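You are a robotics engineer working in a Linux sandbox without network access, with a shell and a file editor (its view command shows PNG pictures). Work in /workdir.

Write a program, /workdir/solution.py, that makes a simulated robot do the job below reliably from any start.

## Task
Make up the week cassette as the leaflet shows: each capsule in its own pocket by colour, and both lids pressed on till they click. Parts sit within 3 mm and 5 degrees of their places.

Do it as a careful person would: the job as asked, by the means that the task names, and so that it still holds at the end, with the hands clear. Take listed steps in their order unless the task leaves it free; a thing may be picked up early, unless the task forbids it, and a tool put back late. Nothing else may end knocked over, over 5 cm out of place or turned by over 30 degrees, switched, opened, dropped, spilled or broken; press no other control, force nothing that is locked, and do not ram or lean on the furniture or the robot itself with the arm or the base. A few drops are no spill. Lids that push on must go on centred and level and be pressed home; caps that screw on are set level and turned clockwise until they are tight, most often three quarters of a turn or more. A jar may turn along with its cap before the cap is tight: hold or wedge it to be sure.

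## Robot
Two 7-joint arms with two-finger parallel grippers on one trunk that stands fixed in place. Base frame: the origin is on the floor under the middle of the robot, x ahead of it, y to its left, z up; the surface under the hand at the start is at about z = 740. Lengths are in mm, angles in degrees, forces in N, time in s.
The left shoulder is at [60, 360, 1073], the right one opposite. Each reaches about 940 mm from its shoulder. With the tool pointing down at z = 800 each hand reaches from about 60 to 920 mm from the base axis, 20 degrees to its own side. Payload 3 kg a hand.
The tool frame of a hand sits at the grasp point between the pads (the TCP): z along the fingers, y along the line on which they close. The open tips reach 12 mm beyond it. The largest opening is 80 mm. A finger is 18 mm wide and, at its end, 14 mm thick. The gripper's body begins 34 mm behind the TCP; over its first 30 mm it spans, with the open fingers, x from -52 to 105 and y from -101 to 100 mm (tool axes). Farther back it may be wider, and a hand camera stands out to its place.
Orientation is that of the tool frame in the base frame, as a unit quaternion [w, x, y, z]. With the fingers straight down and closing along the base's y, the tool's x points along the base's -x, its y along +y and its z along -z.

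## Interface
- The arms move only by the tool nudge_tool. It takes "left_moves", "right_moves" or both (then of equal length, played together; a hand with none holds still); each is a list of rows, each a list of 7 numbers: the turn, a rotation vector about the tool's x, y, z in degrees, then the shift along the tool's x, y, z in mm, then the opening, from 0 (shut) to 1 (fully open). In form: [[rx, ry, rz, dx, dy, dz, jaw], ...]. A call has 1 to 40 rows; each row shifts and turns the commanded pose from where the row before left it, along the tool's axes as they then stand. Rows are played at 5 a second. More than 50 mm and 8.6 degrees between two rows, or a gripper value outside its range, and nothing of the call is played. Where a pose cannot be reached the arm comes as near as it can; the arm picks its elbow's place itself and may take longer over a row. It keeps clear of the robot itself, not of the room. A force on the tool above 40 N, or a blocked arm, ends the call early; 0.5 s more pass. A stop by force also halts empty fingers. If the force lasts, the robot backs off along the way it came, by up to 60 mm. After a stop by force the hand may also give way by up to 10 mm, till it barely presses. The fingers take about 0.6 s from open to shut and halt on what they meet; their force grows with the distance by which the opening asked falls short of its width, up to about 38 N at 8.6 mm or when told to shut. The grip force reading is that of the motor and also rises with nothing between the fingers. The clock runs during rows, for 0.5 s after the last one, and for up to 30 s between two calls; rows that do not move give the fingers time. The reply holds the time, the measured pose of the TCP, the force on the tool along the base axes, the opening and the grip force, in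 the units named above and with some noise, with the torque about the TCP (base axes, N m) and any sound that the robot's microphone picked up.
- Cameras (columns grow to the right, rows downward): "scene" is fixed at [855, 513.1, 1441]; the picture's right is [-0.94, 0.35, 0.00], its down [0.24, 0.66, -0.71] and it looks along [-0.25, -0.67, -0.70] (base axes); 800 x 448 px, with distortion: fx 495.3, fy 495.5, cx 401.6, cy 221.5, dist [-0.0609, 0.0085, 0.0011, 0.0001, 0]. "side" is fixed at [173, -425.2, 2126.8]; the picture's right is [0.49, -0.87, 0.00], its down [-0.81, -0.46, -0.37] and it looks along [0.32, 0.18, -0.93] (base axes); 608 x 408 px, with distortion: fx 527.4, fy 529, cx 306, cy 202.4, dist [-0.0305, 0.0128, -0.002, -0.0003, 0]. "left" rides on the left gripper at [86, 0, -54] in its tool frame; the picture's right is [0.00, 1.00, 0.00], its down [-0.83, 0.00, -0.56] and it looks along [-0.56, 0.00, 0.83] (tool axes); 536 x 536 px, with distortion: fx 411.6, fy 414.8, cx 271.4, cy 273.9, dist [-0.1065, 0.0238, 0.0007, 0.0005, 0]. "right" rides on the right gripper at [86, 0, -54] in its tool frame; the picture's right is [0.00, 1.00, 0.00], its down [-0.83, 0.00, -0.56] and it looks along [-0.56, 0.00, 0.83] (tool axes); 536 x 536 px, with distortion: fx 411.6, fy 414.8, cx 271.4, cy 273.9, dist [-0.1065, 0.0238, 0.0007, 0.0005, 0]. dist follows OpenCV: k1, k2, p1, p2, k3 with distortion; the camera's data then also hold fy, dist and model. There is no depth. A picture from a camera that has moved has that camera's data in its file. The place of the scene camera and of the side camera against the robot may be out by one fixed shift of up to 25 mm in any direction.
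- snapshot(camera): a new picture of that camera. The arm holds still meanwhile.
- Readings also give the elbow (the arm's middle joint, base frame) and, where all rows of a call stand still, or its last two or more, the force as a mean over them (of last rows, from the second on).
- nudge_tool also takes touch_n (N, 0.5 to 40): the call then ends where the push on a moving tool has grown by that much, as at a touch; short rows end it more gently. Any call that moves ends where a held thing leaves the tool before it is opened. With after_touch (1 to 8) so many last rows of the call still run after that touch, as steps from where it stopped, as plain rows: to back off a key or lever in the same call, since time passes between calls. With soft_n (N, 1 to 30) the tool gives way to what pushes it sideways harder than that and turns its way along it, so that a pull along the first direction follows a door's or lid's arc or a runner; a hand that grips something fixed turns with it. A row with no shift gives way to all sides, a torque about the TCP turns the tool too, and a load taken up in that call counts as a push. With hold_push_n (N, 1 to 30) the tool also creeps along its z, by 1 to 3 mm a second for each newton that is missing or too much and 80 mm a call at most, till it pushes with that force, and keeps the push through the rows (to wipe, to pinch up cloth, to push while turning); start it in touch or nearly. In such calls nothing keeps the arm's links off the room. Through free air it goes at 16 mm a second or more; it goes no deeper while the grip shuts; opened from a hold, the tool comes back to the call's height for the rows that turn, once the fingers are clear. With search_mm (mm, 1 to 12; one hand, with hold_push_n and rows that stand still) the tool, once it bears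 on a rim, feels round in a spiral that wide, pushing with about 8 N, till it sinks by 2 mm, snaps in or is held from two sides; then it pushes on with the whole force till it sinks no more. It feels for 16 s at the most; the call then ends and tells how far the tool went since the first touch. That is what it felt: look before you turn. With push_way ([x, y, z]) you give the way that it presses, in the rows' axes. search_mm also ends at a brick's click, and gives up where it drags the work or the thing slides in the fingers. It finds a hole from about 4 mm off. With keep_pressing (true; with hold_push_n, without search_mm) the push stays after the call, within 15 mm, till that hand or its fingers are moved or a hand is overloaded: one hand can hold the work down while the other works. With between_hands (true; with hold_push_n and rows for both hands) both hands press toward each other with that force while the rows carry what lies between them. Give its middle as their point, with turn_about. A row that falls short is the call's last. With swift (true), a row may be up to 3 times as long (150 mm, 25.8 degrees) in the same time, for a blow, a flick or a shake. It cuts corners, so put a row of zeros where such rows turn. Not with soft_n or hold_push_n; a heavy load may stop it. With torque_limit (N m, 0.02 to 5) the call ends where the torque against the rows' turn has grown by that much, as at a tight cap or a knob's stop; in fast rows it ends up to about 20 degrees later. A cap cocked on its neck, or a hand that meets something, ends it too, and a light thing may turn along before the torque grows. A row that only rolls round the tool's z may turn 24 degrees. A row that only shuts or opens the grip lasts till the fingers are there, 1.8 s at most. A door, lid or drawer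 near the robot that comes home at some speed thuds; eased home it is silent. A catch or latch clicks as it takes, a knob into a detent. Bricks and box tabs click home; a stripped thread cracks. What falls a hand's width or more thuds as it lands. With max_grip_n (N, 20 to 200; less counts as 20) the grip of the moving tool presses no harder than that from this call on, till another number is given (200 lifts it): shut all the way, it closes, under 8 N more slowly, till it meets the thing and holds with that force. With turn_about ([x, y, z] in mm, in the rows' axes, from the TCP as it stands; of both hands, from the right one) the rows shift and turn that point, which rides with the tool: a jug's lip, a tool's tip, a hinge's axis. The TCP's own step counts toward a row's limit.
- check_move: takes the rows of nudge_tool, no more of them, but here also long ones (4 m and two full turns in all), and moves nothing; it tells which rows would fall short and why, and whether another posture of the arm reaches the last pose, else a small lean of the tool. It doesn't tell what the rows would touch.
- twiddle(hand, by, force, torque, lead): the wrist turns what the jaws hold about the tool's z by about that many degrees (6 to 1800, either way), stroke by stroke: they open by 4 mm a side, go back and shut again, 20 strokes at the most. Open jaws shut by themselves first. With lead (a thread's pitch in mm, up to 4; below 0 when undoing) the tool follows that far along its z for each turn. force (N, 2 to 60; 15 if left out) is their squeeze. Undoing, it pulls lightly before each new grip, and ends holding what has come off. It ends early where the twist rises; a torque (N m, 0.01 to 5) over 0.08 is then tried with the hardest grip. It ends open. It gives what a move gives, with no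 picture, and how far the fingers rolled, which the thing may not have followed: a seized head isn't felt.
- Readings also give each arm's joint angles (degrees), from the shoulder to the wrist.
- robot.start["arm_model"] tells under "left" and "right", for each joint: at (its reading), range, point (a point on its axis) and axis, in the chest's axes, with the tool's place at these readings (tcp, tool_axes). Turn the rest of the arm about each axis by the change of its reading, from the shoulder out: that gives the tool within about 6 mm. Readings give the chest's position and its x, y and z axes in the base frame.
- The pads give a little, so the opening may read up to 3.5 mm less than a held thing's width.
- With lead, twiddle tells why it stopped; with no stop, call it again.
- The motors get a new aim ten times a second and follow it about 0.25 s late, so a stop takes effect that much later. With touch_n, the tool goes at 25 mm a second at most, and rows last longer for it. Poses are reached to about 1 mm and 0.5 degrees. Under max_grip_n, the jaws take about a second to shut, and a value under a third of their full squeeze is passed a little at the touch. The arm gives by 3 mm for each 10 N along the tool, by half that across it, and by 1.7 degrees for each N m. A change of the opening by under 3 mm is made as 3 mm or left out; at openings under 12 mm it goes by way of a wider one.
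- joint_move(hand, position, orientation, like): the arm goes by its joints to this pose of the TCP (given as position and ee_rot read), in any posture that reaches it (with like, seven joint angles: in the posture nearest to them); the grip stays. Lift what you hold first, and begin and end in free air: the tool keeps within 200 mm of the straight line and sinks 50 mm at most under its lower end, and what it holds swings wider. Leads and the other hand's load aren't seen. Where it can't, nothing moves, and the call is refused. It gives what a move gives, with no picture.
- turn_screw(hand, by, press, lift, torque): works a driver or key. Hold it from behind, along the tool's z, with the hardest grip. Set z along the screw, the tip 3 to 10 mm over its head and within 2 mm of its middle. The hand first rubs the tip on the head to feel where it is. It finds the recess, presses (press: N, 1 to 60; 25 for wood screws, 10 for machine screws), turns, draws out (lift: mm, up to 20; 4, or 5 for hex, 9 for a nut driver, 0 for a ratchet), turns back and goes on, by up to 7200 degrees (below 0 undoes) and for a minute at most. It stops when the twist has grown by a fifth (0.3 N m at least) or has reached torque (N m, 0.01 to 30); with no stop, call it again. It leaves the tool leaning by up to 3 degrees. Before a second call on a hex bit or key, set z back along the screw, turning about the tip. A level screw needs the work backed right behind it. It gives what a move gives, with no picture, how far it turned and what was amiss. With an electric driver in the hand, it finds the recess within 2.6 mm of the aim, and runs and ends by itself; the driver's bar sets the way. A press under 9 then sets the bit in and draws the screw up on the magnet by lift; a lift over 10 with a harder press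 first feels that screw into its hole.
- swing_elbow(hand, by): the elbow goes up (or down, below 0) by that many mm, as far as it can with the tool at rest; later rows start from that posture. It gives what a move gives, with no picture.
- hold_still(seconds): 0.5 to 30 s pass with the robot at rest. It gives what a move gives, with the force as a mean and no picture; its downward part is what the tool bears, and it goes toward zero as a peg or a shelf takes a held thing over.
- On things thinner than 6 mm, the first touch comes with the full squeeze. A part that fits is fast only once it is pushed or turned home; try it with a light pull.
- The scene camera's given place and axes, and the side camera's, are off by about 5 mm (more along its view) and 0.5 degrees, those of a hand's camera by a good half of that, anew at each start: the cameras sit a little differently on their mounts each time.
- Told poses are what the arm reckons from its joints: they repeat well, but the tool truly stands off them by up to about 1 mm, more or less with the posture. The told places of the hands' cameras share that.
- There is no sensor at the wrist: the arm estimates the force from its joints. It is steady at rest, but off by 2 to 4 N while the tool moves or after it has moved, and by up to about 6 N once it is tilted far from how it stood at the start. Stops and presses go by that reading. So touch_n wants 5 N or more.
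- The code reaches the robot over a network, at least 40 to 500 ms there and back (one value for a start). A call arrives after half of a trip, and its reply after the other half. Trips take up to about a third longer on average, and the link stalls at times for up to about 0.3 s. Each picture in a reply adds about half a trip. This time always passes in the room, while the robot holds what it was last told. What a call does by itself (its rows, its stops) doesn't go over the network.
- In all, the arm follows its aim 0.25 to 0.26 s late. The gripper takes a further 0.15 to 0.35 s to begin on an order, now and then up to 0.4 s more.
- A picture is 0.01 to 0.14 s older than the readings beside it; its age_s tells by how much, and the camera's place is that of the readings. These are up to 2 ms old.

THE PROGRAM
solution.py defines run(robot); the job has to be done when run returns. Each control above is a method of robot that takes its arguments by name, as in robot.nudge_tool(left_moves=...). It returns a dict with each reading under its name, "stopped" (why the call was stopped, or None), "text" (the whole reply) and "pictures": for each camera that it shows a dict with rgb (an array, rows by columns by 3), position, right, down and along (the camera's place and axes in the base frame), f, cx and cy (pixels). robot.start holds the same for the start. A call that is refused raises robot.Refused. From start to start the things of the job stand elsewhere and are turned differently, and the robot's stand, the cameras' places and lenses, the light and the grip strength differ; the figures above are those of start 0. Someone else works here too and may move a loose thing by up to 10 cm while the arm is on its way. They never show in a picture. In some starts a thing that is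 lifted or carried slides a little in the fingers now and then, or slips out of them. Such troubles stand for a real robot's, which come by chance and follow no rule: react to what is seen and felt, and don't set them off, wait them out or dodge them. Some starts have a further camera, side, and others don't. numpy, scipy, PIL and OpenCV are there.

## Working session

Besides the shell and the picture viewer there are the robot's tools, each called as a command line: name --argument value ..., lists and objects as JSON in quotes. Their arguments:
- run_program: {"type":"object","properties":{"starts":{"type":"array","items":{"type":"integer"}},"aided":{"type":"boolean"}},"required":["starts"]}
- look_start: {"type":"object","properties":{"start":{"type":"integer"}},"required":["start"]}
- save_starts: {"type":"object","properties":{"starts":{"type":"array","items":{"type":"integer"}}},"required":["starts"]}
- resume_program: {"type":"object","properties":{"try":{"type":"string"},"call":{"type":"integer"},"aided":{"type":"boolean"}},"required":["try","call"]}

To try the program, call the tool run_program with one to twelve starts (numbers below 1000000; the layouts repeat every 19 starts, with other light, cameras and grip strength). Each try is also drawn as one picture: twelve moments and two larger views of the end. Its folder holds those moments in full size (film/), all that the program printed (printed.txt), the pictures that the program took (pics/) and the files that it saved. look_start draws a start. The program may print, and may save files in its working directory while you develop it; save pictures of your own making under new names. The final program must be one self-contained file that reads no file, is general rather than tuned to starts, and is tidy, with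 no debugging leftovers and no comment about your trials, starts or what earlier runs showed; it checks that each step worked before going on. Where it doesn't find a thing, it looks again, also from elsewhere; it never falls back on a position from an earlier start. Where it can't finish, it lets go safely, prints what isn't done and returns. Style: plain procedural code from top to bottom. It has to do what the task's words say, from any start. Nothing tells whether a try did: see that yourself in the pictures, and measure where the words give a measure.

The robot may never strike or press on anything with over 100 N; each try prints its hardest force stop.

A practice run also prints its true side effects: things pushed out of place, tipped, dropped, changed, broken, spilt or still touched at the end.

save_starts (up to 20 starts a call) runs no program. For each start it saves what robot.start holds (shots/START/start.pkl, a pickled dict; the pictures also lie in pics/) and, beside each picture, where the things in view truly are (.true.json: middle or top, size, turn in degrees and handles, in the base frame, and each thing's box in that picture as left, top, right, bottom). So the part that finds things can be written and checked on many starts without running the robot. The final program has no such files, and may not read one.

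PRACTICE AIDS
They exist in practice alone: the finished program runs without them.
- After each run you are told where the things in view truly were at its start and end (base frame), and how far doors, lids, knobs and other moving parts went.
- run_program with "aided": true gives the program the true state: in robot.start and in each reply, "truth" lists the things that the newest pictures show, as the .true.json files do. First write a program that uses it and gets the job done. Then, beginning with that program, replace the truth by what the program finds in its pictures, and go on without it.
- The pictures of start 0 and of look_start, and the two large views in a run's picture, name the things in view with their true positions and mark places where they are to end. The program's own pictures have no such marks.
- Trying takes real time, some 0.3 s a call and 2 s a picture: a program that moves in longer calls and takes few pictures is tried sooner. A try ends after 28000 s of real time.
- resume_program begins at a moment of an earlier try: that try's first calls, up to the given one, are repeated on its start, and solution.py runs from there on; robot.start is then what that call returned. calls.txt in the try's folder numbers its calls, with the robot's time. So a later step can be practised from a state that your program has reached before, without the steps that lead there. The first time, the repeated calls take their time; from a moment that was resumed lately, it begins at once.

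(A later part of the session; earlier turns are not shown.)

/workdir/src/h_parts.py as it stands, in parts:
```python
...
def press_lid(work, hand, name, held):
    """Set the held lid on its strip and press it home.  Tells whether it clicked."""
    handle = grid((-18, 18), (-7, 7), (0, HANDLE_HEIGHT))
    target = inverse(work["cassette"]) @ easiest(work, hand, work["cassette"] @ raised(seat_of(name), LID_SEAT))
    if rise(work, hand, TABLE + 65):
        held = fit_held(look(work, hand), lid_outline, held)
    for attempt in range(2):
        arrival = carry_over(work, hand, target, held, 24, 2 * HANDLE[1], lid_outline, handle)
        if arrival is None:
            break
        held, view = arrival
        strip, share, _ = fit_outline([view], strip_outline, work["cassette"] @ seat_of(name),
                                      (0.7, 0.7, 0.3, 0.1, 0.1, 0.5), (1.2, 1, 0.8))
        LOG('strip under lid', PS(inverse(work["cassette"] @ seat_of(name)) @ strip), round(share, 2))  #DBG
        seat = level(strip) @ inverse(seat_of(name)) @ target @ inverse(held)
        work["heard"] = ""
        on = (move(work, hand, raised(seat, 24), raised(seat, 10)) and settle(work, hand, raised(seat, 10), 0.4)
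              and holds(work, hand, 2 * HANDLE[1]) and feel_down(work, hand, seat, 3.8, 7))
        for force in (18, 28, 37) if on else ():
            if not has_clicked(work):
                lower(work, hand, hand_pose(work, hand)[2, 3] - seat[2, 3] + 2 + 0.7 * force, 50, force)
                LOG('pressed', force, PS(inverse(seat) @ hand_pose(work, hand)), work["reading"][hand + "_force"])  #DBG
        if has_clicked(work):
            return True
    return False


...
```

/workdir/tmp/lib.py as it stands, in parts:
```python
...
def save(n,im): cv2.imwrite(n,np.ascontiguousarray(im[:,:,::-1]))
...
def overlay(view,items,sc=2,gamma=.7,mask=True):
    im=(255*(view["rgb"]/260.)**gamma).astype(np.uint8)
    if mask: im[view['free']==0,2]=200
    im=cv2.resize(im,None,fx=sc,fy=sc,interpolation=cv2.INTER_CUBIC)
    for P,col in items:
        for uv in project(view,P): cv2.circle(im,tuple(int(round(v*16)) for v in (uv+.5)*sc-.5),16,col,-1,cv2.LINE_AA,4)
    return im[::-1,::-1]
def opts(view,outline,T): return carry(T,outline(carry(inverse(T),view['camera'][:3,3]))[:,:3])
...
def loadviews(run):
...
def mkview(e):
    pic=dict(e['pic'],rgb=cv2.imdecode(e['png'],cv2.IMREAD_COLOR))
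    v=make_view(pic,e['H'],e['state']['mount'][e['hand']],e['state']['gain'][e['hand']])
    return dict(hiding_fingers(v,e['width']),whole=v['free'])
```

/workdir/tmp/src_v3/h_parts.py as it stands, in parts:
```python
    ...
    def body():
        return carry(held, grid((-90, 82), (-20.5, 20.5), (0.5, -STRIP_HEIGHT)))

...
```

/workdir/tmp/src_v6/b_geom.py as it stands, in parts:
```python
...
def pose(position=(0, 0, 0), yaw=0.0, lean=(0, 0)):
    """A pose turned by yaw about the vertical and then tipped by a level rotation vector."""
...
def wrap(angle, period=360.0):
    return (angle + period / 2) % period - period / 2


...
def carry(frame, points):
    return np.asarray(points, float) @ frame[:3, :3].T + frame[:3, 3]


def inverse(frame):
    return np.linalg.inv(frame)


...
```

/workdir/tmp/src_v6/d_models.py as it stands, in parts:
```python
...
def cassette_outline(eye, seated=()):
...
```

```bash
cd /workdir; sed -n '/=== lids/,$p' runs/023_start39/log.txt | cut -c1-150; cat > tmp/n1.py <<'EOF'
exec(open('/workdir/tmp/lib.py').read())
def rel(T):
    c=[t for t in T if 'cassette' in t['name']]
    if not c: return None
    c=c[0]; F=pose(c['centre'],c['yaw']); out={}
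    for t in T:
        if 'capsule' in t['name']:
            p=carry(inverse(F),t['centre']); i=int(round(p[0]/22))+3
            out[('M' if p[1]>0 else 'E')+str(i)]=(round(p[0]-22*(i-3),1),round(p[1]-30*np.sign(p[1]),1),int(wrap(t['yaw']-c['yaw']-90,180)))
    return c['centre'],c['yaw'],out
if __name__=='__main__':
  E=loadviews(sys.argv[1])
  for n in range(int(sys.argv[2]),max(E)+1):
    r=rel(E[n]['truth'])
    if r: print(n,r[0],r[1],' '.join('%s:%.0f,%.0f,%d'%(k,*v) for k,v in sorted(r[2].items())))
EOF
python3 tmp/n1.py 023_start39 85
```

```text
=== lids 584.7
   #86 part (781.5 -361.0 748.8 y92.6 l0.4,-0.7) 1.12 T[609 -123 755 y159 t0]
   #87 part (780.6 -363.6 751.7 y92.3 l-0.1,0.2) 1.02 T[609 -123 755 y159 t0]
grasp (-0.3 -0.6 0.8 y0.2 l-0.2,-0.1)
   #88 held (2.2 0.0 -15.7 y0.0 l0.0,0.1) 0.98 (0.8 -0.2 -15.0 y-0.0 l-0.1,-0.3) 0.94
   #89 held (2.2 0.0 -15.7 y0.0 l0.0,0.1) 0.98 (1.1 0.1 -15.5 y0.1 l-0.1,-0.2) 0.95
   #90 held (2.2 0.0 -15.7 y0.0 l0.0,0.1) 0.9 (0.8 -0.2 -15.6 y0.4 l-0.0,-0.0) 0.99
cassette (615.7 -93.6 754.9 y158.8 l-0.2,0.2) 0.93 0.61 T[616 -94 747 y159 t0]
strip under lid (-0.8 -0.2 0.0 y0.1 l0.0,-0.0) 0.85
settle 0.24 0.11
stopped right in row 10 (right hand): touch (604.2 -120.5 782.6 y-21.6 l0.0,0.1)
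lowered (-0.9 0.4 0.1 y-0.0 l-0.0,0.1) [-0.3, 1.1, 1.0] None
heard snap
stopped right in row 9 (right hand): touch (604.5 -120.9 781.3 y-21.6 l0.0,0.1)
pressed 18 (-0.5 0.1 -1.2 y-0.0 l-0.0,0.1) [0.0, 0.4, 1.2]
   #91 part (711.6 -363.4 748.7 y92.6 l0.4,-0.5) 1.15 T[609 -123 755 y159 t0]
   #92 part (710.6 -366.5 752.0 y92.3 l-0.3,0.1) 1.0 T[609 -123 755 y159 t0]
grasp (0.3 -0.3 0.5 y0.1 l0.1,0.1)
   #93 held (1.6 0.0 -15.4 y0.0 l0.0,-0.1) 0.99 (0.5 -0.1 -15.1 y-0.0 l-0.0,-0.6) 0.94
   #94 held (1.6 0.0 -15.4 y0.0 l0.0,-0.1) 0.98 (0.8 -0.1 -15.2 y0.1 l0.0,-0.3) 0.99
   #95 held (1.6 0.0 -15.4 y0.0 l0.0,-0.1) 0.98 (0.8 0.1 -15.4 y-0.2 l-0.2,-1.0) 0.97
cassette (616.4 -92.4 755.3 y158.8 l0.0,-0.3) 0.92 0.61 T[616 -94 747 y159 t0]
strip under lid (0.4 0.2 -0.1 y0.0 l0.0,0.0) 0.95
settle 0.32 0.53
stopped right in row 9 (right hand): touch (628.8 -64.7 786.3 y158.4 l-0.3,0.1)
lowered (-0.4 -0.5 3.7 y-0.4 l0.3,-0.1) [0.2, 0.4, -0.3] None
heard snap
stopped right in row 12 (right hand): touch (628.1 -65.1 781.2 y158.5 l-0.3,-0.2)
pressed 18 (0.2 0.1 -1.4 y-0.3 l0.2,0.1) [-0.2, -0.1, 1.0]
   #96 final lid morning (0.0 -0.4 1.5 y-0.3 l-1.3,0.2) 0.84
   #97 final lid evening (-1.2 -0.6 0.5 y-0.0 l-0.3,-0.3) 0.83
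85 [616.0, -94.0, 747.0] 159.0 E0:-0,1,-2 E1:0,2,-2 E2:0,-2,0 E3:1,-2,0 E4:1,-2,0 E5:-0,-3,2 M0:1,1,-1 M1:1,-2,0 M2:1,-0,1 M3:-1,-2,0 M4:-0,-0,0 M5:-0,-2,-2 M6:1,-2,0
86 [616.0, -94.0, 747.0] 159.0 E0:-0,1,-2 E1:0,2,-2 E2:0,-2,0 E3:1,-2,0 E4:1,-2,0 E5:-0,-3,2 M0:1,1,-1 M1:1,-2,0 M2:1,-0,1 M3:-1,-2,0 M4:-0,-0,0 M5:-0,-2,-2 M6:1,-2,0
87 [616.0, -94.0, 747.0] 159.0 E0:-0,1,-2 E1:0,2,-2 E2:0,-2,0 E3:1,-2,0 E4:1,-2,0 E5:-0,-3,2 M0:1,1,-1 M1:1,-2,0 M2:1,-0,1 M3:-1,-2,0 M4:-0,-0,0 M5:-0,-2,-2 M6:1,-2,0
88 [616.0, -94.0, 747.0] 159.0 E0:-0,1,-2 E1:0,2,-2 E2:0,-2,0 E3:1,-2,0 E4:1,-2,0 E5:-0,-3,2 M0:1,1,-1 M1:1,-2,0 M2:1,-0,1 M3:-1,-2,0 M4:-0,-0,0 M5:-0,-2,-2 M6:1,-2,0
89 [616.0, -94.0, 747.0] 159.0 E0:-0,1,-2 E1:0,2,-2 E2:0,-2,0 E3:1,-2,0 E4:1,-2,0 E5:-0,-3,2 M0:1,1,-1 M1:1,-2,0 M2:1,-0,1 M3:-1,-2,0 M4:-0,-0,0 M5:-0,-2,-2 M6:1,-2,0
90 [616.0, -94.0, 747.0] 159.0 E0:-0,1,-2 E1:0,2,-2 E2:0,-2,0 E3:1,-2,0 E4:1,-2,0 E5:-0,-3,2 M0:1,1,-1 M1:1,-2,0 M2:1,-0,1 M3:-1,-2,0 M4:-0,-0,0 M5:-0,-2,-2 M6:1,-2,0
91 [616.0, -94.0, 747.0] 159.0 E0:-0,1,-2 E1:0,2,-2 E2:0,-2,0 E3:1,-2,0 E4:1,-2,0 E5:-0,-3,2 M0:1,1,-1 M1:2,-1,0 M2:1,-2,0 M3:-0,-1,0 M4:-0,-0,0 M5:1,-2,-1 M6:1,-2,0
92 [616.0, -94.0, 747.0] 159.0 E0:-0,1,-2 E1:0,2,-2 E2:0,-2,0 E3:1,-2,0 E4:1,-2,0 E5:-0,-3,2 M0:1,1,-1 M1:2,-1,0 M2:1,-2,0 M3:-0,-1,0 M4:-0,-0,0 M5:1,-2,-1 M6:1,-2,0
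93 [616.0, -94.0, 747.0] 159.0 E0:-0,1,-2 E1:0,2,-2 E2:0,-2,0 E3:1,-2,0 E4:1,-2,0 E5:-0,-3,2 M0:1,1,-1 M1:2,-1,0 M2:1,-2,0 M3:-0,-1,0 M4:-0,-0,0 M5:1,-2,-1 M6:1,-2,0
94 [616.0, -94.0, 747.0] 159.0 E0:-0,1,-2 E1:0,2,-2 E2:0,-2,0 E3:1,-2,0 E4:1,-2,0 E5:-0,-3,2 M0:1,1,-1 M1:2,-1,0 M2:1,-2,0 M3:-0,-1,0 M4:-0,-0,0 M5:1,-2,-1 M6:1,-2,0
95 [616.0, -94.0, 747.0] 159.0 E0:-0,1,-2 E1:0,2,-2 E2:0,-2,0 E3:1,-2,0 E4:1,-2,0 E5:-0,-3,2 M0:1,1,-1 M1:2,-1,0 M2:1,-2,0 M3:-0,-1,0 M4:-0,-0,0 M5:1,-2,-1 M6:1,-2,0
96 [616.0, -94.0, 747.0] 159.0 E0:-2,1,0 E1:-0,0,6 E2:0,-2,0 E3:0,-2,0 E4:-1,-3,-7 E5:-0,-3,0 M0:1,1,-1 M1:1,-2,0 M2:1,-2,0 M3:-1,-2,0 M4:0,-1,0 M5:0,-2,-1 M6:1,-2,0
97 [616.0, -94.0, 747.0] 159.0 E0:-2,1,0 E1:-0,0,6 E2:0,-2,0 E3:0,-2,0 E4:-1,-3,-7 E5:-0,-3,0 M0:1,1,-1 M1:1,-2,0 M2:1,-2,0 M3:-1,-2,0 M4:0,-1,0 M5:0,-2,-1 M6:1,-2,0
```

```bash
cd /workdir; cat > tmp/n2.py <<'EOF'
exec(open('/workdir/tmp/n1.py').read().split("if __name__")[0])
import re
for d in sorted(sum([glob.glob('/workdir/runs/%s*'%a) for a in sys.argv[1:]],[])):
    log=open(d+'/log.txt').read()
    if '=== lids' not in log: continue
    log=log[log.index('=== lids'):]; E=loadviews(os.path.basename(d))
    for m in re.finditer(r'#(\d+) held [^\n]*\n(cassette[^\n]*\nstrip under.*?)#(\d+)',log,re.S):
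        a,b=int(m.group(1)),int(m.group(3)); body=m.group(2)
        ra,rb=rel(E[a]['truth']),rel(E[b]['truth'])
        if ra is None or rb is None: ch='?'
        else: ch=' '.join('%s:%d>%d'%(k,ra[2][k][2],rb[2][k][2]) for k in ra[2] if k in rb[2] and abs(ra[2][k][2]-rb[2][k][2])>1)+' moved %d'%sum(np.hypot(*np.subtract(ra[2][k][:2],rb[2][k][:2]))>1.2 for k in ra[2] if k in rb[2])
        ev=[]
        for l in body.splitlines():
            if l.startswith('stopped'): ev.append('t'+l.split('(')[-1].split()[2])
            if l.startswith('lowered'): ev.append('L'+'/'.join(l.split('(')[1].split()[:3]))
            if l.startswith('heard'): ev.append('SNAP')
            if l.startswith('pressed'): ev.append('P'+l.split()[1])
        print(os.path.basename(d)[1:].replace('start',''),' '.join(ev),'|',ch)
EOF
python3 tmp/n2.py 018 020 023
```

```text
18_0 t782.2 L0.3/0.4/0.4 SNAP t781.0 P18 |  moved 1
18_0 t781.9 L0.0/-0.2/0.4 t781.8 P18 SNAP t778.4 P28 | E4:3>1 moved 6
18_10 t782.8 L0.1/-0.4/0.9 SNAP t781.6 P18 |  moved 0
18_10 t782.6 L0.4/0.2/1.1 t782.3 P18 SNAP t781.1 P28 |  moved 0
18_15 t786.5 L0.1/-1.1/1.4 SNAP t785.2 P18 |  moved 2
18_15 t787.6 L-1.2/-0.7/4.8 t787.5 L-2.9/-1.0/4.8 t787.7 L0.7/-0.7/4.8 t787.6 L-1.1/0.8/4.8 t787.4 L-0.3/-1.2/4.6 |  moved 5
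18_15 t785.8 L-0.4/-0.3/1.8 SNAP t784.6 P18 |  moved 4
18_17 t782.6 L1.1/0.5/1.3 t782.4 P18 SNAP t779.0 P28 |  moved 3
18_17 L0.5/-0.2/-0.5 t781.7 P18 SNAP t778.3 P28 |  moved 0
20_1 t785.3 L-0.2/0.8/2.8 t784.5 P18 t781.7 P28 t781.5 P37 |  moved 2
20_1 L-0.9/0.0/-0.6 SNAP t780.4 P18 | M2:-1>1 E5:2>0 moved 8
20_16 t781.7 L0.6/0.0/0.6 t781.6 P18 SNAP t778.6 P28 |  moved 1
20_16 t786.1 L0.6/-0.1/2.2 t785.9 P18 SNAP t784.4 P28 |  moved 4
20_2 t782.4 L0.0/-0.3/0.5 SNAP t781.1 P18 |  moved 0
20_2 t782.2 L-0.7/-0.4/0.3 t782.1 P18 SNAP t778.5 P28 |  moved 2
20_8 L0.4/0.6/-2.2 t781.6 P18 t781.6 P28 t781.6 P37 |  moved 0
20_8 L0.6/0.1/-2.9 t781.6 P18 t781.5 P28 t781.5 P37 |  moved 1
20_8 L1.0/0.1/-2.8 t782.0 P18 t781.8 P28 t781.4 P37 |  moved 2
20_8 t782.2 L0.5/-0.3/0.8 t781.8 P18 SNAP t778.1 P28 |  moved 0
20_9 t787.5 L0.4/-0.5/1.0 t787.2 P18 SNAP t784.6 P28 | M0:-3>-1 moved 3
20_9 t782.6 L0.1/-1.0/0.8 SNAP t781.5 P18 |  moved 0
23_38 t782.8 L0.5/-0.3/0.4 t782.5 P18 SNAP t778.3 P28 |  moved 2
23_38 t781.3 L0.9/0.2/0.0 t781.1 P18 SNAP t778.2 P28 | E5:2>0 E1:-3>0 moved 7
23_39 t782.6 L-0.9/0.4/0.1 SNAP t781.3 P18 |  moved 1
23_39 t786.3 L-0.4/-0.5/3.7 SNAP t781.2 P18 | E5:2>0 E1:-2>6 E0:-2>0 E4:0>-7 moved 4
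23_40 L0.1/-0.4/0.3 SNAP t780.0 P18 |  moved 0
23_40 t782.6 L-0.3/0.3/1.7 t782.2 P18 t781.2 P28 t780.5 P37 |  moved 9
23_40 t779.0 L0.1/-0.4/0.1 t779.0 P18 SNAP t777.9 P28 |  moved 5
23_41 t781.5 L-0.3/-0.1/-0.1 SNAP t780.2 P18 |  moved 4
23_41 t787.6 L0.1/0.4/2.1 SNAP t786.1 P18 |  moved 2
23_42 t783.0 L0.2/0.2/0.6 SNAP t781.6 P18 |  moved 4
23_42 t787.4 L0.9/0.0/6.6 t787.6 L-1.1/0.2/6.8 t787.5 L1.4/0.3/6.7 t787.5 L0.3/1.2/6.7 t787.5 L0.6/-0.7/6.7 | E4:2>0 moved 6
23_42 t787.6 L-0.2/0.0/1.0 SNAP t786.1 P18 |  moved 0
23_43 t782.9 L-0.0/0.1/1.0 t782.7 P18 SNAP t778.4 P28 |  moved 4
23_43 L1.2/0.2/0.5 SNAP t780.1 P18 |  moved 1
23_44 t783.2 L-0.0/-0.2/1.3 SNAP t781.9 P18 |  moved 0
23_44 L0.7/0.0/0.1 SNAP t779.2 P18 | E2:-4>-2 moved 3
23_45 t781.9 L-0.4/0.6/0.2 t781.8 P18 SNAP t778.0 P28 |  moved 2
23_45 t782.5 L0.7/0.6/0.9 SNAP t780.9 P18 | E5:-3>0 moved 5
23_46 L0.6/0.3/-0.2 SNAP t778.4 P18 |  moved 6
23_46 t783.1 L0.1/0.4/1.1 t782.9 P18 SNAP t778.5 P28 |  moved 1
23_47 t783.1 L0.5/-0.6/0.7 t783.1 P18 SNAP t781.8 P28 |  moved 0
23_47 t782.5 L0.5/0.3/0.0 t782.5 P18 SNAP t779.9 P28 |  moved 3
23_48 t782.7 L0.8/-0.4/1.0 t782.6 P18 SNAP t780.6 P28 |  moved 2
23_48 t782.9 L0.4/0.1/0.8 t782.7 P18 SNAP t781.2 P28 |  moved 3
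23_49 t782.5 L0.5/-0.3/0.8 SNAP t781.1 P18 |  moved 0
23_49 t782.9 L-0.3/-0.1/0.9 SNAP t781.5 P18 |  moved 1
```

```bash
cd /workdir; sed -i 's/feel_down(work, hand, seat, 3.8, 7)/feel_down(work, hand, seat, 2.5, 7)/' src/h_parts.py; echo 43; grep -B7 MISHAP runs/023_start43/log.txt | cut -c1-170; echo 44; grep -B9 -A3 MISHAP runs/023_start44/log.txt | cut -c1-170;  echo 45; grep -B9 -A2 MISHAP runs/023_start45/log.txt | cut -c1-170
```

```text
43
  pocket evening 5 [-0.32  0.   -0.54] green R[2.5 -0.3 z758 yaw 2]
  skew 1.0 (1.3 0.4 -6.0 y0.0 l0.0,-0.0) R[2.5 -0.3 z758 yaw 2]
=== pocket evening 6 584.7
   #78    #79 capsule right black (701.5 77.0 745.1 y3.2 l0.0,-0.0) 0.91 T[713 -6 758 y91 t69]
  grasp (0.0 -3.0 8.6 y90.0 l-0.0,0.0) open 34.2 depth 3.8
  held (2.5 0.0 -8.5 y-90.0 l-0.0,-0.2) 24.4
   #80    #81 capsule right black (551.0 49.4 744.7 y20.8 l-0.2,0.5) 0.62 T[626 -11 758 y-88 t4]
MISHAP
44
   #15 held (-0.2 -0.0 -4.2 y-180.0 l0.0,-0.1) 0.91 (-1.3 -0.4 -3.2 y-179.7 l0.4,0.7) 0.92
cassette (666.2 -183.1 754.7 y-152.4 l0.0,-0.1) 0.99 0.28 T[665 -183 747 y-152 t0]
stopped right in row 13 (right hand): touch (680.8 -209.4 769.3 y27.8 l-0.1,-0.0)
lowered (0.6 -0.1 0.4 y0.2 l-0.1,-0.1) [1.0, 0.3, 1.4] None
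   #16 cassette (666.6 -182.9 755.0 y-152.6 l-0.1,-0.3) 0.93 0.95 T[665 -183 747 y-152 t0]
sits (0.1 -0.0 0.6 y-0.0 l-0.0,0.2) 0.89
=== strip evening 105.0
   #17 part (673.3 -463.3 765.0 y76.4 l-0.7,0.1) 0.91 T[674 -458 753 y-103 t0]
   #18 part (673.3 -463.2 764.9 y76.4 l-0.9,-0.7) 0.52 T[646 -468 753 y-107 t0]
MISHAP
   #19    #20    #21    #22    #23    #24    #25    #26    #27 strip evening 0.86 lids 0.93(811.0 -494.3 751.9 y76.3 l0.3,3.2) 0.80(742.5 -479.1 754.9 y76.4 l2.2,11.1)
parts (665.0 -182.8 754.3 y-152.4 l-0.1,-0.1) mat (715.5 74.7 748.3 y-0.1 l0.0,-0.0) e(644.4 -472.4 762.3 y73.3 l-0.0,-0.8) (811.0 -494.3 751.9 y76.3 l0.3,3.2) (742.5 -47
capsules gre[607 146] gre[548 137] bla[664  11] gre[545 -53] bla[685  50] bla[686  99] bla[686 150] red[728  28] gre[503 -53] red[746 150] red[753 111] whi[787 172] whi[8
--
   #80 cassette (671.5 -183.3 754.4 y-153.6 l-0.1,0.3) 0.86 0.8 T[670 -181 747 y-153 t0]
  skew NOT FLAT R[-2.8 0.8 z758 yaw 0]
  stroke left (0.3 0.1 -1.1 y-0.3 l0.1,-0.1) -1.0 [1.0, -0.3, -0.1] -> -0.6 [-2.6, -1.3, 4.1]
=== pocket evening 2 674.0
off goal left (540.0 520.0 950.0 y0.0 l0.0,0.0) (538.4 519.8 953.7 y-0.0 l0.2,-0.1) [18.7, 2.7, -37.1, 135.0, 2.1, 42.8, -20.0]
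   #81    #82 capsule right black (685.6 50.0 749.3 y-4.7 l0.0,-2.7) 0.9 T[685 50 749 y-7 t1]
  grasp (0.0 0.0 8.6 y-0.0 l-0.0,0.0) open 18.4 depth 3.8
  held (0.1 -0.1 -8.6 y-0.2 l0.0,-0.2) 9.2
   #83 cassette (669.9 -182.9 753.5 y-153.5 l0.1,-0.1) 0.54 0.66 T[672 -180 747 y-153 t0]
MISHAP
   #84    #85    #86    #87    #88    #89    #90    #91    #92 lids 1.00(811.0 -494.0 751.2 y76.0 l-0.2,2.9) 0.89(742.4 -477.7 755.1 y76.3 l2.1,10.9)
parts (671.9 -179.8 754.1 y-153.4 l-0.1,-0.1) mat (714.8 75.0 748.5 y-0.0 l0.0,-0.0) (811.0 -494.0 751.2 y76.0 l-0.2,2.9) (742.4 -477.7 755.1 y76.3 l2.1,10.9)
capsules gre[606 146] bla[685 101] bla[686 150] bla[ 588 -101] red[746 150]
45
   #39 cassette (676.6 -115.2 754.6 y159.8 l0.2,0.3) 0.89 0.75 T[676 -115 747 y159 t0]
  pocket morning 2 [-0.3   0.   -0.66] green R[0.4 -0.8 z758 yaw 0]
  skew -0.5 (0.2 0.1 -6.0 y-0.0 l0.0,0.0) R[0.4 -0.8 z758 yaw 0]
=== pocket morning 3 374.1
   #40    #41 capsule left red (713.8 189.7 748.7 y45.4 l-0.0,0.0) 0.99 T[715 187 749 y44 t0]
  grasp (0.0 -0.0 8.6 y-180.0 l0.0,0.0) open 18.4 depth 3.8
settle 0.8 0.49
  held (0.3 -0.8 -7.5 y179.8 l-0.4,0.2) 8.8
   #42 cassette (677.0 -112.1 756.7 y159.1 l-0.1,-0.2) 0.51 0.67 T[676 -115 747 y159 t0]
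MISHAP
   #43    #44    #45    #46    #47    #48    #49    #50    #51 lids 0.97(786.5 -381.4 755.6 y90.1 l-0.4,5.1) 0.79(718.5 -381.8 754.9 y90.6 l0.4,11.6)
parts (676.2 -114.6 753.8 y159.4 l-0.1,0.1) mat (669.6 197.5 747.9 y4.4 l0.0,0.0) (786.5 -381.4 755.6 y90.1 l-0.4,5.1) (718.5 -381.8 754.9 y90.6 l0.4,11.6)
--
=== pocket evening 2 747.0
   #82    #83 capsule left black (656.6 152.6 749.0 y139.0 l-0.1,-0.1) 1.0 T[658 152 749 y-41 t0]
  grasp (-0.0 0.0 8.6 y-180.0 l-0.0,-0.0) open 18.4 depth 3.8
settle 1.0 0.58
  held (-0.2 0.2 -8.6 y-179.9 l0.2,-0.5) 8.8
   #84 cassette (675.5 -111.9 753.8 y159.3 l0.1,0.3) 0.95 0.61 T[676 -115 747 y159 t0]
  in hand (0.5 -0.1 -8.5 y0.5 l0.2,-2.1) 1.0
   #85 cassette (674.4 -111.2 753.2 y159.7 l-0.0,0.0) 0.84 0.44 T[676 -115 747 y159 t0]
  pocket evening 2 [-0.25  0.    0.13] None R[3.4 2.9 z758 yaw 2]
MISHAP
   #86    #87    #88    #89    #90    #91    #92    #93    #94 lids 0.96(786.2 -381.5 756.2 y90.0 l-0.5,5.4) 0.80(720.4 -378.5 748.0 y90.5 l0.4,6.8)
parts (676.6 -114.8 754.1 y159.1 l0.0,0.1) mat (669.4 197.6 748.0 y4.4 l0.0,0.0) (786.2 -381.5 756.2 y90.0 l-0.5,5.4) (720.4 -378.5 748.0 y90.5 l0.4,6.8)
--
pressed 18 (0.1 0.7 0.1 y0.1 l0.3,-0.2) [-0.7, -2.2, 3.6]
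heard snap
stopped right in row 16 (right hand): touch (666.8 -143.2 778.0 y-20.7 l0.2,-0.2)
pressed 28 (1.2 0.5 -3.7 y0.1 l0.2,-0.1) [-2.3, -3.1, 4.6]
   #129 part (719.9 -376.4 747.8 y90.6 l0.9,-0.8) 1.14 T[669 -145 755 y159 t0]
   #130 part (718.7 -380.3 751.6 y90.2 l0.2,0.6) 1.0 T[669 -145 755 y159 t0]
grasp (0.4 -0.3 0.3 y0.1 l0.2,-0.1)
stopped right in row 4 (right hand): the held thing left the tool; the commanded pose is now the measured one (718.6 -379.8 804.8 y90.2 l0.4,0.7)
SET ASIDE (490.0 -30.0 747.5 y0.0 l0.0,0.0)
MISHAP
   #131    #132    #133    #134    #135    #136    #137    #138    #139 lids 0.78(718.4 -379.7 752.2 y90.1 l0.1,0.7)
parts (676.5 -115.1 754.1 y159.1 l0.3,-0.0) mat (669.9 197.5 747.9 y4.5 l0.0,0.0) (718.4 -379.7 752.2 y90.1 l0.1,0.7)
capsules
   #140 part (720.5 -375.9 747.3 y90.5 l1.0,-1.1) 1.06 T[669 -145 755 y159 t0]
   #141 part (719.5 -378.7 750.8 y90.1 l0.1,0.3) 1.01 T[669 -145 755 y159 t0]
grasp (0.2 0.3 0.1 y-0.3 l-0.2,0.1)
stopped right in row 4 (right hand): the held thing left the tool; the commanded pose is now the measured one (719.7 -378.2 805.4 y89.8 l0.2,-0.0)
SET ASIDE (490.0 -30.0 747.5 y0.0 l0.0,0.0)
MISHAP
CONTORTED [54.4, 8.6, -72.8, 134.8, 11.9, 43.0, -26.8]
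now [-11.4, 2.9, -7.0, 134.7, 0.4, 42.5, -18.7] None
```

```bash
cd /workdir; echo 47; grep -B6 -A9 MISHAP runs/023_start47/log.txt | cut -c1-190; echo 49; grep -B3 -A5 MISHAP runs/023_start49/log.txt | cut -c1-170; grep -E "stroke|skew" runs/023_start44/log.txt | cut -c1-170
```

```text
47
  in hand (-0.4 -0.1 -8.4 y-0.3 l-0.1,-1.4) 1.0
   #85 cassette (616.7 -265.8 755.3 y-91.5 l0.0,0.2) 0.95 0.63 T[616 -266 747 y-91 t0]
  pocket evening 5 [-0.4   0.   -0.75] green R[-0.5 -0.0 z758 yaw 0]
  skew 1.0 (0.7 0.3 -6.0 y-0.0 l0.0,-0.0) R[-0.5 -0.0 z758 yaw 0]
=== pocket evening 6 838.2
   #86 capsule not there (626.6 217.0 744.7 y-1.4 l-0.0,-0.0)
MISHAP
   #87    #88    #89    #90    #91    #92    #93    #94    #95 lids 0.94(803.7 -570.1 752.1 y88.2 l0.5,2.3) 0.80(722.0 -548.6 751.0 y93.2 l-0.8,5.8)
parts (616.8 -265.6 755.0 y-91.5 l-0.1,-0.0) mat (666.4 77.7 748.0 y0.0 l0.0,0.0) (803.7 -570.1 752.1 y88.2 l0.5,2.3) (722.0 -548.6 751.0 y93.2 l-0.8,5.8)
capsules bla[626 219]
   #96 cassette (616.5 -266.5 755.9 y-91.4 l0.0,0.1) 0.96 0.46 T[616 -266 747 y-91 t0]
  pocket morning 0 [-0.38  0.   -0.83] green R[-1.1 0.3 z758 yaw 0]
  pocket morning 1 [0.96 0.   0.06] red R[0.5 0.3 z758 yaw 0]
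  pocket morning 2 [-0.38  0.   -0.82] green R[-1.0 -0.7 z758 yaw 0]
   #97 cassette (616.4 -266.3 755.6 y-91.4 l0.0,0.1) 0.92 0.5 T[616 -266 747 y-91 t0]
  pocket morning 3 [0.97 0.   0.02] red R[-0.4 0.1 z758 yaw -1]
--
  pocket evening 4 [ 0.02  0.   -0.03] black R[0.7 0.1 z758 yaw -2]
  pocket evening 5 [-0.4  0.  -0.8] green R[-0.8 0.0 z758 yaw 0]
  pocket evening 6 [-0.27  0.    0.33] None R[]
   #100    #101 capsule left black (625.7 218.2 745.4 y-0.1 l0.0,0.7) 0.98 T[627 219 745 y0 t21]
  grasp (-1.6 3.6 14.0 y-105.0 l-3.3,-11.5) open 29.7 depth -1.8
  held (3.2 -0.8 -14.3 y105.0 l-12.0,0.3) 0.0
MISHAP
   #102    #103    #104    #105    #106    #107    #108    #109    #110 lids 1.01(803.2 -569.2 752.9 y87.5 l-0.3,3.1) 0.84(722.1 -547.5 750.6 y93.4 l-0.6,5.7)
parts (616.7 -265.1 755.1 y-91.6 l-0.1,-0.1) mat (667.1 77.4 748.1 y-0.3 l-0.0,-0.0) (803.2 -569.2 752.9 y87.5 l-0.3,3.1) (722.1 -547.5 750.6 y93.4 l-0.6,5.7)
capsules bla[637 217]
   #111 cassette (616.4 -266.6 755.9 y-91.3 l0.1,0.1) 0.96 0.45 T[616 -266 747 y-91 t0]
  pocket morning 0 [-0.37  0.   -0.82] green R[-0.9 0.3 z758 yaw 0]
  pocket morning 1 [0.94 0.   0.05] red R[0.6 0.3 z758 yaw 0]
  pocket morning 2 [-0.38  0.   -0.81] green R[-0.9 -0.7 z758 yaw 0]
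   #112 cassette (616.4 -266.7 755.9 y-91.4 l-0.0,0.1) 0.91 0.5 T[616 -266 747 y-91 t0]
  pocket morning 3 [0.93 0.   0.04] red R[-0.4 0.4 z758 yaw -1]
--
  pocket evening 5 [-0.41  0.   -0.81] green R[-0.7 0.3 z758 yaw 0]
  pocket evening 6 [-0.27  0.    0.32] None R[]
   #115    #116 capsule left black (635.5 217.6 744.9 y0.8 l-0.0,0.2) 0.99 T[637 217 745 y1 t30]
  grasp (3.2 3.2 14.2 y-135.0 l-3.1,-11.6) open 29.6 depth -1.0
  held (6.4 -2.1 -13.1 y135.0 l-10.4,-5.9) stopped left in row 1 (left hand): the force on the tool passed its limit at 40 N (the readings are from after the stop); the commanded pose is now
0.0
MISHAP
   #117    #118    #119    #120    #121    #122    #123    #124    #125 lids 0.99(804.6 -569.3 751.2 y87.9 l0.1,1.8) 0.88(722.4 -548.1 750.4 y93.8 l-0.3,5.4) 0.50(532.2 -584.9 757.0 y88.0 l0
parts (616.8 -265.3 755.1 y-91.6 l-0.1,-0.1) mat (667.8 73.9 748.2 y-0.4 l0.0,-0.0) (804.6 -569.3 751.2 y87.9 l0.1,1.8) (722.4 -548.1 750.4 y93.8 l-0.3,5.4)
capsules bla[643 218]
   #126 cassette (616.4 -266.1 755.7 y-91.4 l0.0,0.0) 0.96 0.45 T[616 -266 747 y-91 t0]
  pocket morning 0 [-0.38  0.   -0.87] green R[-1.0 -0.1 z758 yaw 0]
  pocket morning 1 [0.95 0.   0.02] red R[0.5 -0.1 z758 yaw 0]
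  pocket morning 2 [-0.4   0.   -0.86] green R[-0.9 -1.1 z758 yaw 0]
   #127 cassette (616.6 -266.5 755.8 y-91.4 l0.0,0.1) 0.9 0.51 T[616 -266 747 y-91 t0]
  pocket morning 3 [0.94 0.   0.04] red R[-0.6 0.2 z758 yaw -1]
49
  skew 1.0 (0.8 0.3 -6.0 y0.0 l0.0,-0.0) R[1.4 1.2 z758 yaw 1]
=== pocket evening 5 683.5
   #76 capsule not there (566.4 34.2 744.7 y100.8 l0.0,0.0)
MISHAP
   #77    #78    #79    #80    #81    #82    #83    #84    #85 lids 0.96(832.1 -491.4 750.4 y88.7 l0.1,1.8) 0.82(762.5 -489.7 749.6 y88.9 l0.3,4.0)
parts (692.2 -200.3 753.8 y-102.3 l-0.1,-0.2) mat (721.0 64.6 748.0 y0.3 l-0.0,0.0) (832.1 -491.4 750.4 y88.7 l0.1,1.8) (762.5 -489.7 749.6 y88.9 l0.3,4.0)
capsules gre[566  34] bla[692 138]
   #86 cassette (692.6 -201.1 754.4 y-102.2 l-0.2,-0.1) 0.99 0.44 T[693 -201 747 y-102 t0]
  pocket morning 0 [-0.34  0.   -0.81] green R[-0.1 0.9 z758 yaw 0]
  skew -0.5 (-0.2 0.1 -6.0 y-0.0 l0.0,0.0) R[-1.4 -0.8 z758 yaw -1]
  skew 1.0 (-0.5 0.2 -6.0 y-0.0 l-0.0,0.0) R[-1.0 -1.4 z758 yaw 1]
  skew -0.5 (0.1 0.4 -6.0 y-0.0 l0.0,0.0) R[-0.4 -0.4 z758 yaw -1]
  skew 3.5 (0.1 -0.3 -6.0 y0.0 l-0.0,0.0) R[-0.1 -1.3 z758 yaw 4]
  skew 3.5 (0.2 -0.3 -6.0 y0.0 l-0.0,0.0) R[0.1 -1.3 z758 yaw 4]
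  stroke right (-0.1 -0.2 -0.9 y0.2 l0.0,-0.2) -0.8 [0.3, -0.9, 3.0] -> -0.7 [-3.9, -2.4, 6.1]
  skew -1.0 (1.2 -0.6 -6.0 y-0.0 l-0.0,0.0) R[0.6 -2.2 z758 yaw 0]
  skew -1.0 (0.6 0.4 -6.0 y-0.0 l0.0,0.0) R[0.7 -0.8 z758 yaw -1]
  skew -0.5 (0.3 0.2 -6.0 y-0.0 l0.0,0.0) R[0.5 -1.4 z758 yaw 1]
  skew -0.5 (0.6 -0.0 -6.0 y-0.0 l0.0,-0.0) R[1.8 0.2 z758 yaw 0]
  skew -0.5 (-1.4 0.3 -6.0 y-0.0 l0.0,0.0) R[]
  skew NOT FLAT R[-1.8 0.4 z758 yaw 1]
  skew NOT FLAT R[-1.7 0.4 z758 yaw 1]
  stroke left (-0.4 0.8 -0.8 y-0.0 l0.0,-0.1) -0.5 [0.7, 1.0, -0.2] -> -0.4 [-2.4, -1.2, 2.3]
  skew NOT FLAT R[-2.3 0.6 z758 yaw 0]
  stroke left (-0.0 -0.7 -1.0 y0.1 l0.2,0.2) -1.2 [0.7, 1.7, 0.5] -> -0.6 [-3.1, -0.1, 2.3]
  skew NOT FLAT R[-3.0 1.2 z758 yaw 0]
  stroke left (0.5 -0.6 -1.2 y-0.2 l-0.1,0.4) -1.4 [2.1, 0.8, 1.2] -> -1.2 [-2.9, -1.7, 3.8]
  skew NOT FLAT R[-2.4 1.5 z758 yaw 0]
  stroke left (0.8 -0.4 -1.2 y0.1 l0.1,-0.1) -1.2 [-0.5, -0.9, 0.0] -> -0.4 [-2.7, -1.5, 3.5]
  skew NOT FLAT R[-2.9 1.5 z758 yaw 0]
  stroke left (0.6 -0.0 -1.1 y0.3 l0.1,-0.0) -1.0 [1.9, 0.4, -0.3] -> -0.6 [-1.0, -1.6, 3.8]
  skew NOT FLAT R[-2.8 0.8 z758 yaw 0]
  stroke left (0.3 0.1 -1.1 y-0.3 l0.1,-0.1) -1.0 [1.0, -0.3, -0.1] -> -0.6 [-2.6, -1.3, 4.1]
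  skew -3.0 (-0.7 0.2 -6.0 y-0.0 l-0.0,-0.0) R[-1.9 -1.2 z758 yaw -4]
  skew -2.5 (-0.7 0.1 -6.0 y-0.0 l-0.0,0.0) R[-2.0 -0.9 z758 yaw -4]
  skew 0.0 (1.4 -0.4 -6.0 y0.0 l-0.0,-0.0) R[1.5 -0.8 z758 yaw 0]
  skew 0.5 (-0.1 -0.2 -6.0 y0.0 l-0.0,-0.0) R[-0.2 -0.3 z758 yaw 0]
  skew 1.5 (0.0 -0.3 -6.0 y0.0 l-0.0,0.0) R[-0.1 -0.6 z758 yaw 2]
  skew -2.0 (1.0 0.3 -6.0 y0.0 l-0.0,0.0) R[1.9 0.5 z758 yaw -3]
```

```bash
cd /workdir; cat tmp/show.py; grep -n -B3 "NOT FLAT" runs/023_start44/log.txt | head -8 | cut -c1-150; sed -n '/#129/,/=== lids/p' runs/023_start47/log.txt | grep -v "  pocket" | cut -c1-170 | head -20
```

```text
exec(open('/workdir/tmp/lib.py').read())
E=loadviews(sys.argv[1]); ims=[]
for n in map(int,sys.argv[2:]):
    im=np.ascontiguousarray(overlay(mkview(E[n]),[],sc=1,gamma=.8,mask=False)); cv2.putText(im,str(n),(5,20),0,.7,(255,0,0),2); ims.append(im)
while len(ims)%3 and len(ims)>3: ims.append(ims[0]*0)
save('/workdir/tmp/o.png',np.vstack([np.hstack(ims[i:i+3]) for i in range(0,len(ims),3)]))
128-  in hand (-3.9 0.1 -8.3 y-0.6 l0.1,4.1) 1.0
129-   #74 cassette (665.9 -185.0 754.6 y-151.8 l0.0,0.1) 0.77 0.79 T[665 -183 747 y-152 t0]
130-  pocket evening 1 [ 0.02  0.   -0.05] white R[-1.8 0.4 z758 yaw 1]
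131:  skew NOT FLAT R[-1.8 0.4 z758 yaw 1]
132-   #75 cassette (665.9 -184.9 754.4 y-151.8 l0.1,0.2) 0.78 0.79 T[665 -183 747 y-152 t0]
133:  skew NOT FLAT R[-1.7 0.4 z758 yaw 1]
134-settle 0.75 0.11
135-  stroke left (-0.4 0.8 -0.8 y-0.0 l0.0,-0.1) -0.5 [0.7, 1.0, -0.2] -> -0.4 [-2.4, -1.2, 2.3]
   #129 cassette (616.9 -266.0 755.3 y-91.5 l0.0,0.1) 0.95 0.75 T[616 -266 747 y-91 t0]
   #130    #131 capsule left black (642.2 217.6 745.9 y8.9 l-0.0,0.1) 1.0 T[643 218 745 y8 t90]
  grasp (1.6 5.8 8.6 y-105.0 l-0.0,-0.0) open 33.7 depth 3.8
  held (5.6 0.3 -8.8 y105.1 l-0.0,-0.0) 24.4
   #132    #133 capsule right black (577.5 159.0 748.9 y158.3 l0.7,1.7) 1.0 T[579 158 749 y158 t90]
  grasp (0.0 -0.0 8.6 y0.0 l0.0,0.0) open 18.4 depth 3.8
  held (0.3 0.5 -9.0 y-0.0 l0.2,-0.2) 8.8
   #134 cassette (616.6 -265.8 755.6 y-91.6 l-0.0,0.0) 0.92 0.45 T[616 -266 747 y-91 t0]
  in hand (0.3 0.0 -8.8 y0.3 l0.2,-1.7) 0.92
   #135 cassette (616.7 -265.8 755.4 y-91.5 l-0.0,0.1) 0.98 0.55 T[616 -266 747 y-91 t0]
  skew 0.5 (0.1 -0.8 -6.0 y0.0 l-0.0,-0.0) R[-1.9 -1.0 z758 yaw 0]
   #136 cassette (616.5 -266.4 755.9 y-91.3 l0.1,0.1) 0.98 0.45 T[616 -266 747 y-91 t0]
   #137 cassette (616.7 -266.1 755.6 y-91.5 l0.1,-0.0) 0.94 0.5 T[616 -266 747 y-91 t0]
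   #138 cassette (616.5 -266.1 755.5 y-91.8 l-0.1,0.0) 0.96 0.69 T[616 -266 747 y-91 t0]
   #139 cassette (616.8 -265.8 755.3 y-91.5 l0.0,0.1) 0.93 0.75 T[616 -266 747 y-91 t0]
=== lids 1232.5
```

```bash
cd /workdir; cat > tmp/n3.py <<'EOF'
exec(open('/workdir/tmp/lib.py').read())
ims=[]
for a in sys.argv[1:]:
    run,n=a.split(':'); E=loadviews(run); n=int(n); e=E[n]; v=mkview(e); C=E[n+1]['state']['cassette']
    P=opts(v,lambda eye:cassette_outline(eye,e['state']['seated']),C)
    im=np.ascontiguousarray(overlay(v,[(P,(255,0,0))],sc=2,gamma=.8,mask=False)); ims.append(cv2.resize(im,None,fx=.75,fy=.75,interpolation=cv2.INTER_AREA))
save('/workdir/tmp/o.png',np.vstack([np.hstack(ims[i:i+2]) for i in range(0,len(ims),2)]))
EOF
python3 tmp/n3.py 023_start44:74 023_start45:85; grep -h "^mount" runs/023_start4[45]/log.txt; grep -E "#[0-9]+ cassette" runs/023_start45/log.txt | awk '{print $1,$3,$4,$5,$6,$8,$9}' | head -40 | tr '\n' ';'
```

```text
mount left [ 4.12 -0.1  -4.41] 1.0
mount left [ 3.35 -1.14  0.58] 1.0
#16 (677.3 -115.2 753.9 y159.2 0.88 0.95;#25 (676.8 -114.9 753.9 y159.4 0.86 0.88;#28 (676.3 -115.9 754.7 y159.9 0.9 0.48;#29 (676.2 -115.6 754.5 y159.9 0.92 0.56;#34 (676.2 -115.5 754.9 y159.6 0.92 0.56;#35 (676.6 -115.4 754.7 y159.9 0.9 0.64;#38 (676.6 -115.4 754.6 y159.6 0.91 0.65;#39 (676.6 -115.2 754.6 y159.8 0.89 0.75;#42 (677.0 -112.1 756.7 y159.1 0.51 0.67;#52 (676.5 -115.4 754.7 y159.8 0.92 0.65;#53 (676.8 -115.0 754.4 y159.7 0.91 0.77;#54 (676.2 -115.2 754.7 y159.0 0.91 0.42;#55 (676.5 -114.7 753.8 y159.1 0.92 0.5;#58 (676.8 -115.6 754.4 y159.4 0.83 0.71;#59 (676.8 -115.2 754.3 y159.6 0.87 0.79;#62 (676.3 -114.6 754.2 y156.4 0.62 0.64;#63 (675.4 -112.2 754.3 y158.9 0.81 0.44;#66 (675.6 -110.1 754.1 y160.4 0.95 0.56;#67 (675.2 -111.1 754.4 y159.7 0.96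 0.39;#70 (675.4 -109.9 754.0 y160.5 0.94 0.46;#71 (675.3 -110.8 754.4 y159.9 0.94 0.33;#74 (676.9 -113.8 754.5 y160.2 0.76 0.52;#75 (676.1 -115.5 754.8 y159.1 0.9 0.35;#76 (676.0 -115.3 755.1 y159.0 0.9 0.36;#77 (677.2 -114.7 753.7 y159.1 0.98 0.38;#80 (675.4 -111.9 753.8 y159.2 0.98 0.47;#81 (675.6 -112.1 754.3 y159.5 0.92 0.8;#84 (675.5 -111.9 753.8 y159.3 0.95 0.61;#85 (674.4 -111.2 753.2 y159.7 0.84 0.44;#95 (677.2 -115.3 754.3 y159.2 0.95 0.66;#96 (677.4 -115.6 754.7 y159.2 0.96 0.75;#97 (677.4 -115.1 754.0 y159.2 0.99 0.44;#98 (677.3 -115.8 754.7 y159.2 0.94 0.49;#103 (678.1 -111.5 757.1 y159.9 0.64 0.65;#104 (675.9 -111.4 754.6 y159.5 0.88 0.78;#107 (675.9 -111.8 754.1 y159.6 0.88 0.6;#108 (675.8 -111.1 754.4 y159.6 0.89 0.71;#113 (676.0 -111.5 754.4 y159.6 0.94 0.52;#114 (675.6 -112.1 754.2 y159.6 0.78 0.61;#115 (675.5 -112.2 754.3 y159.6 0.73 0.6;
```

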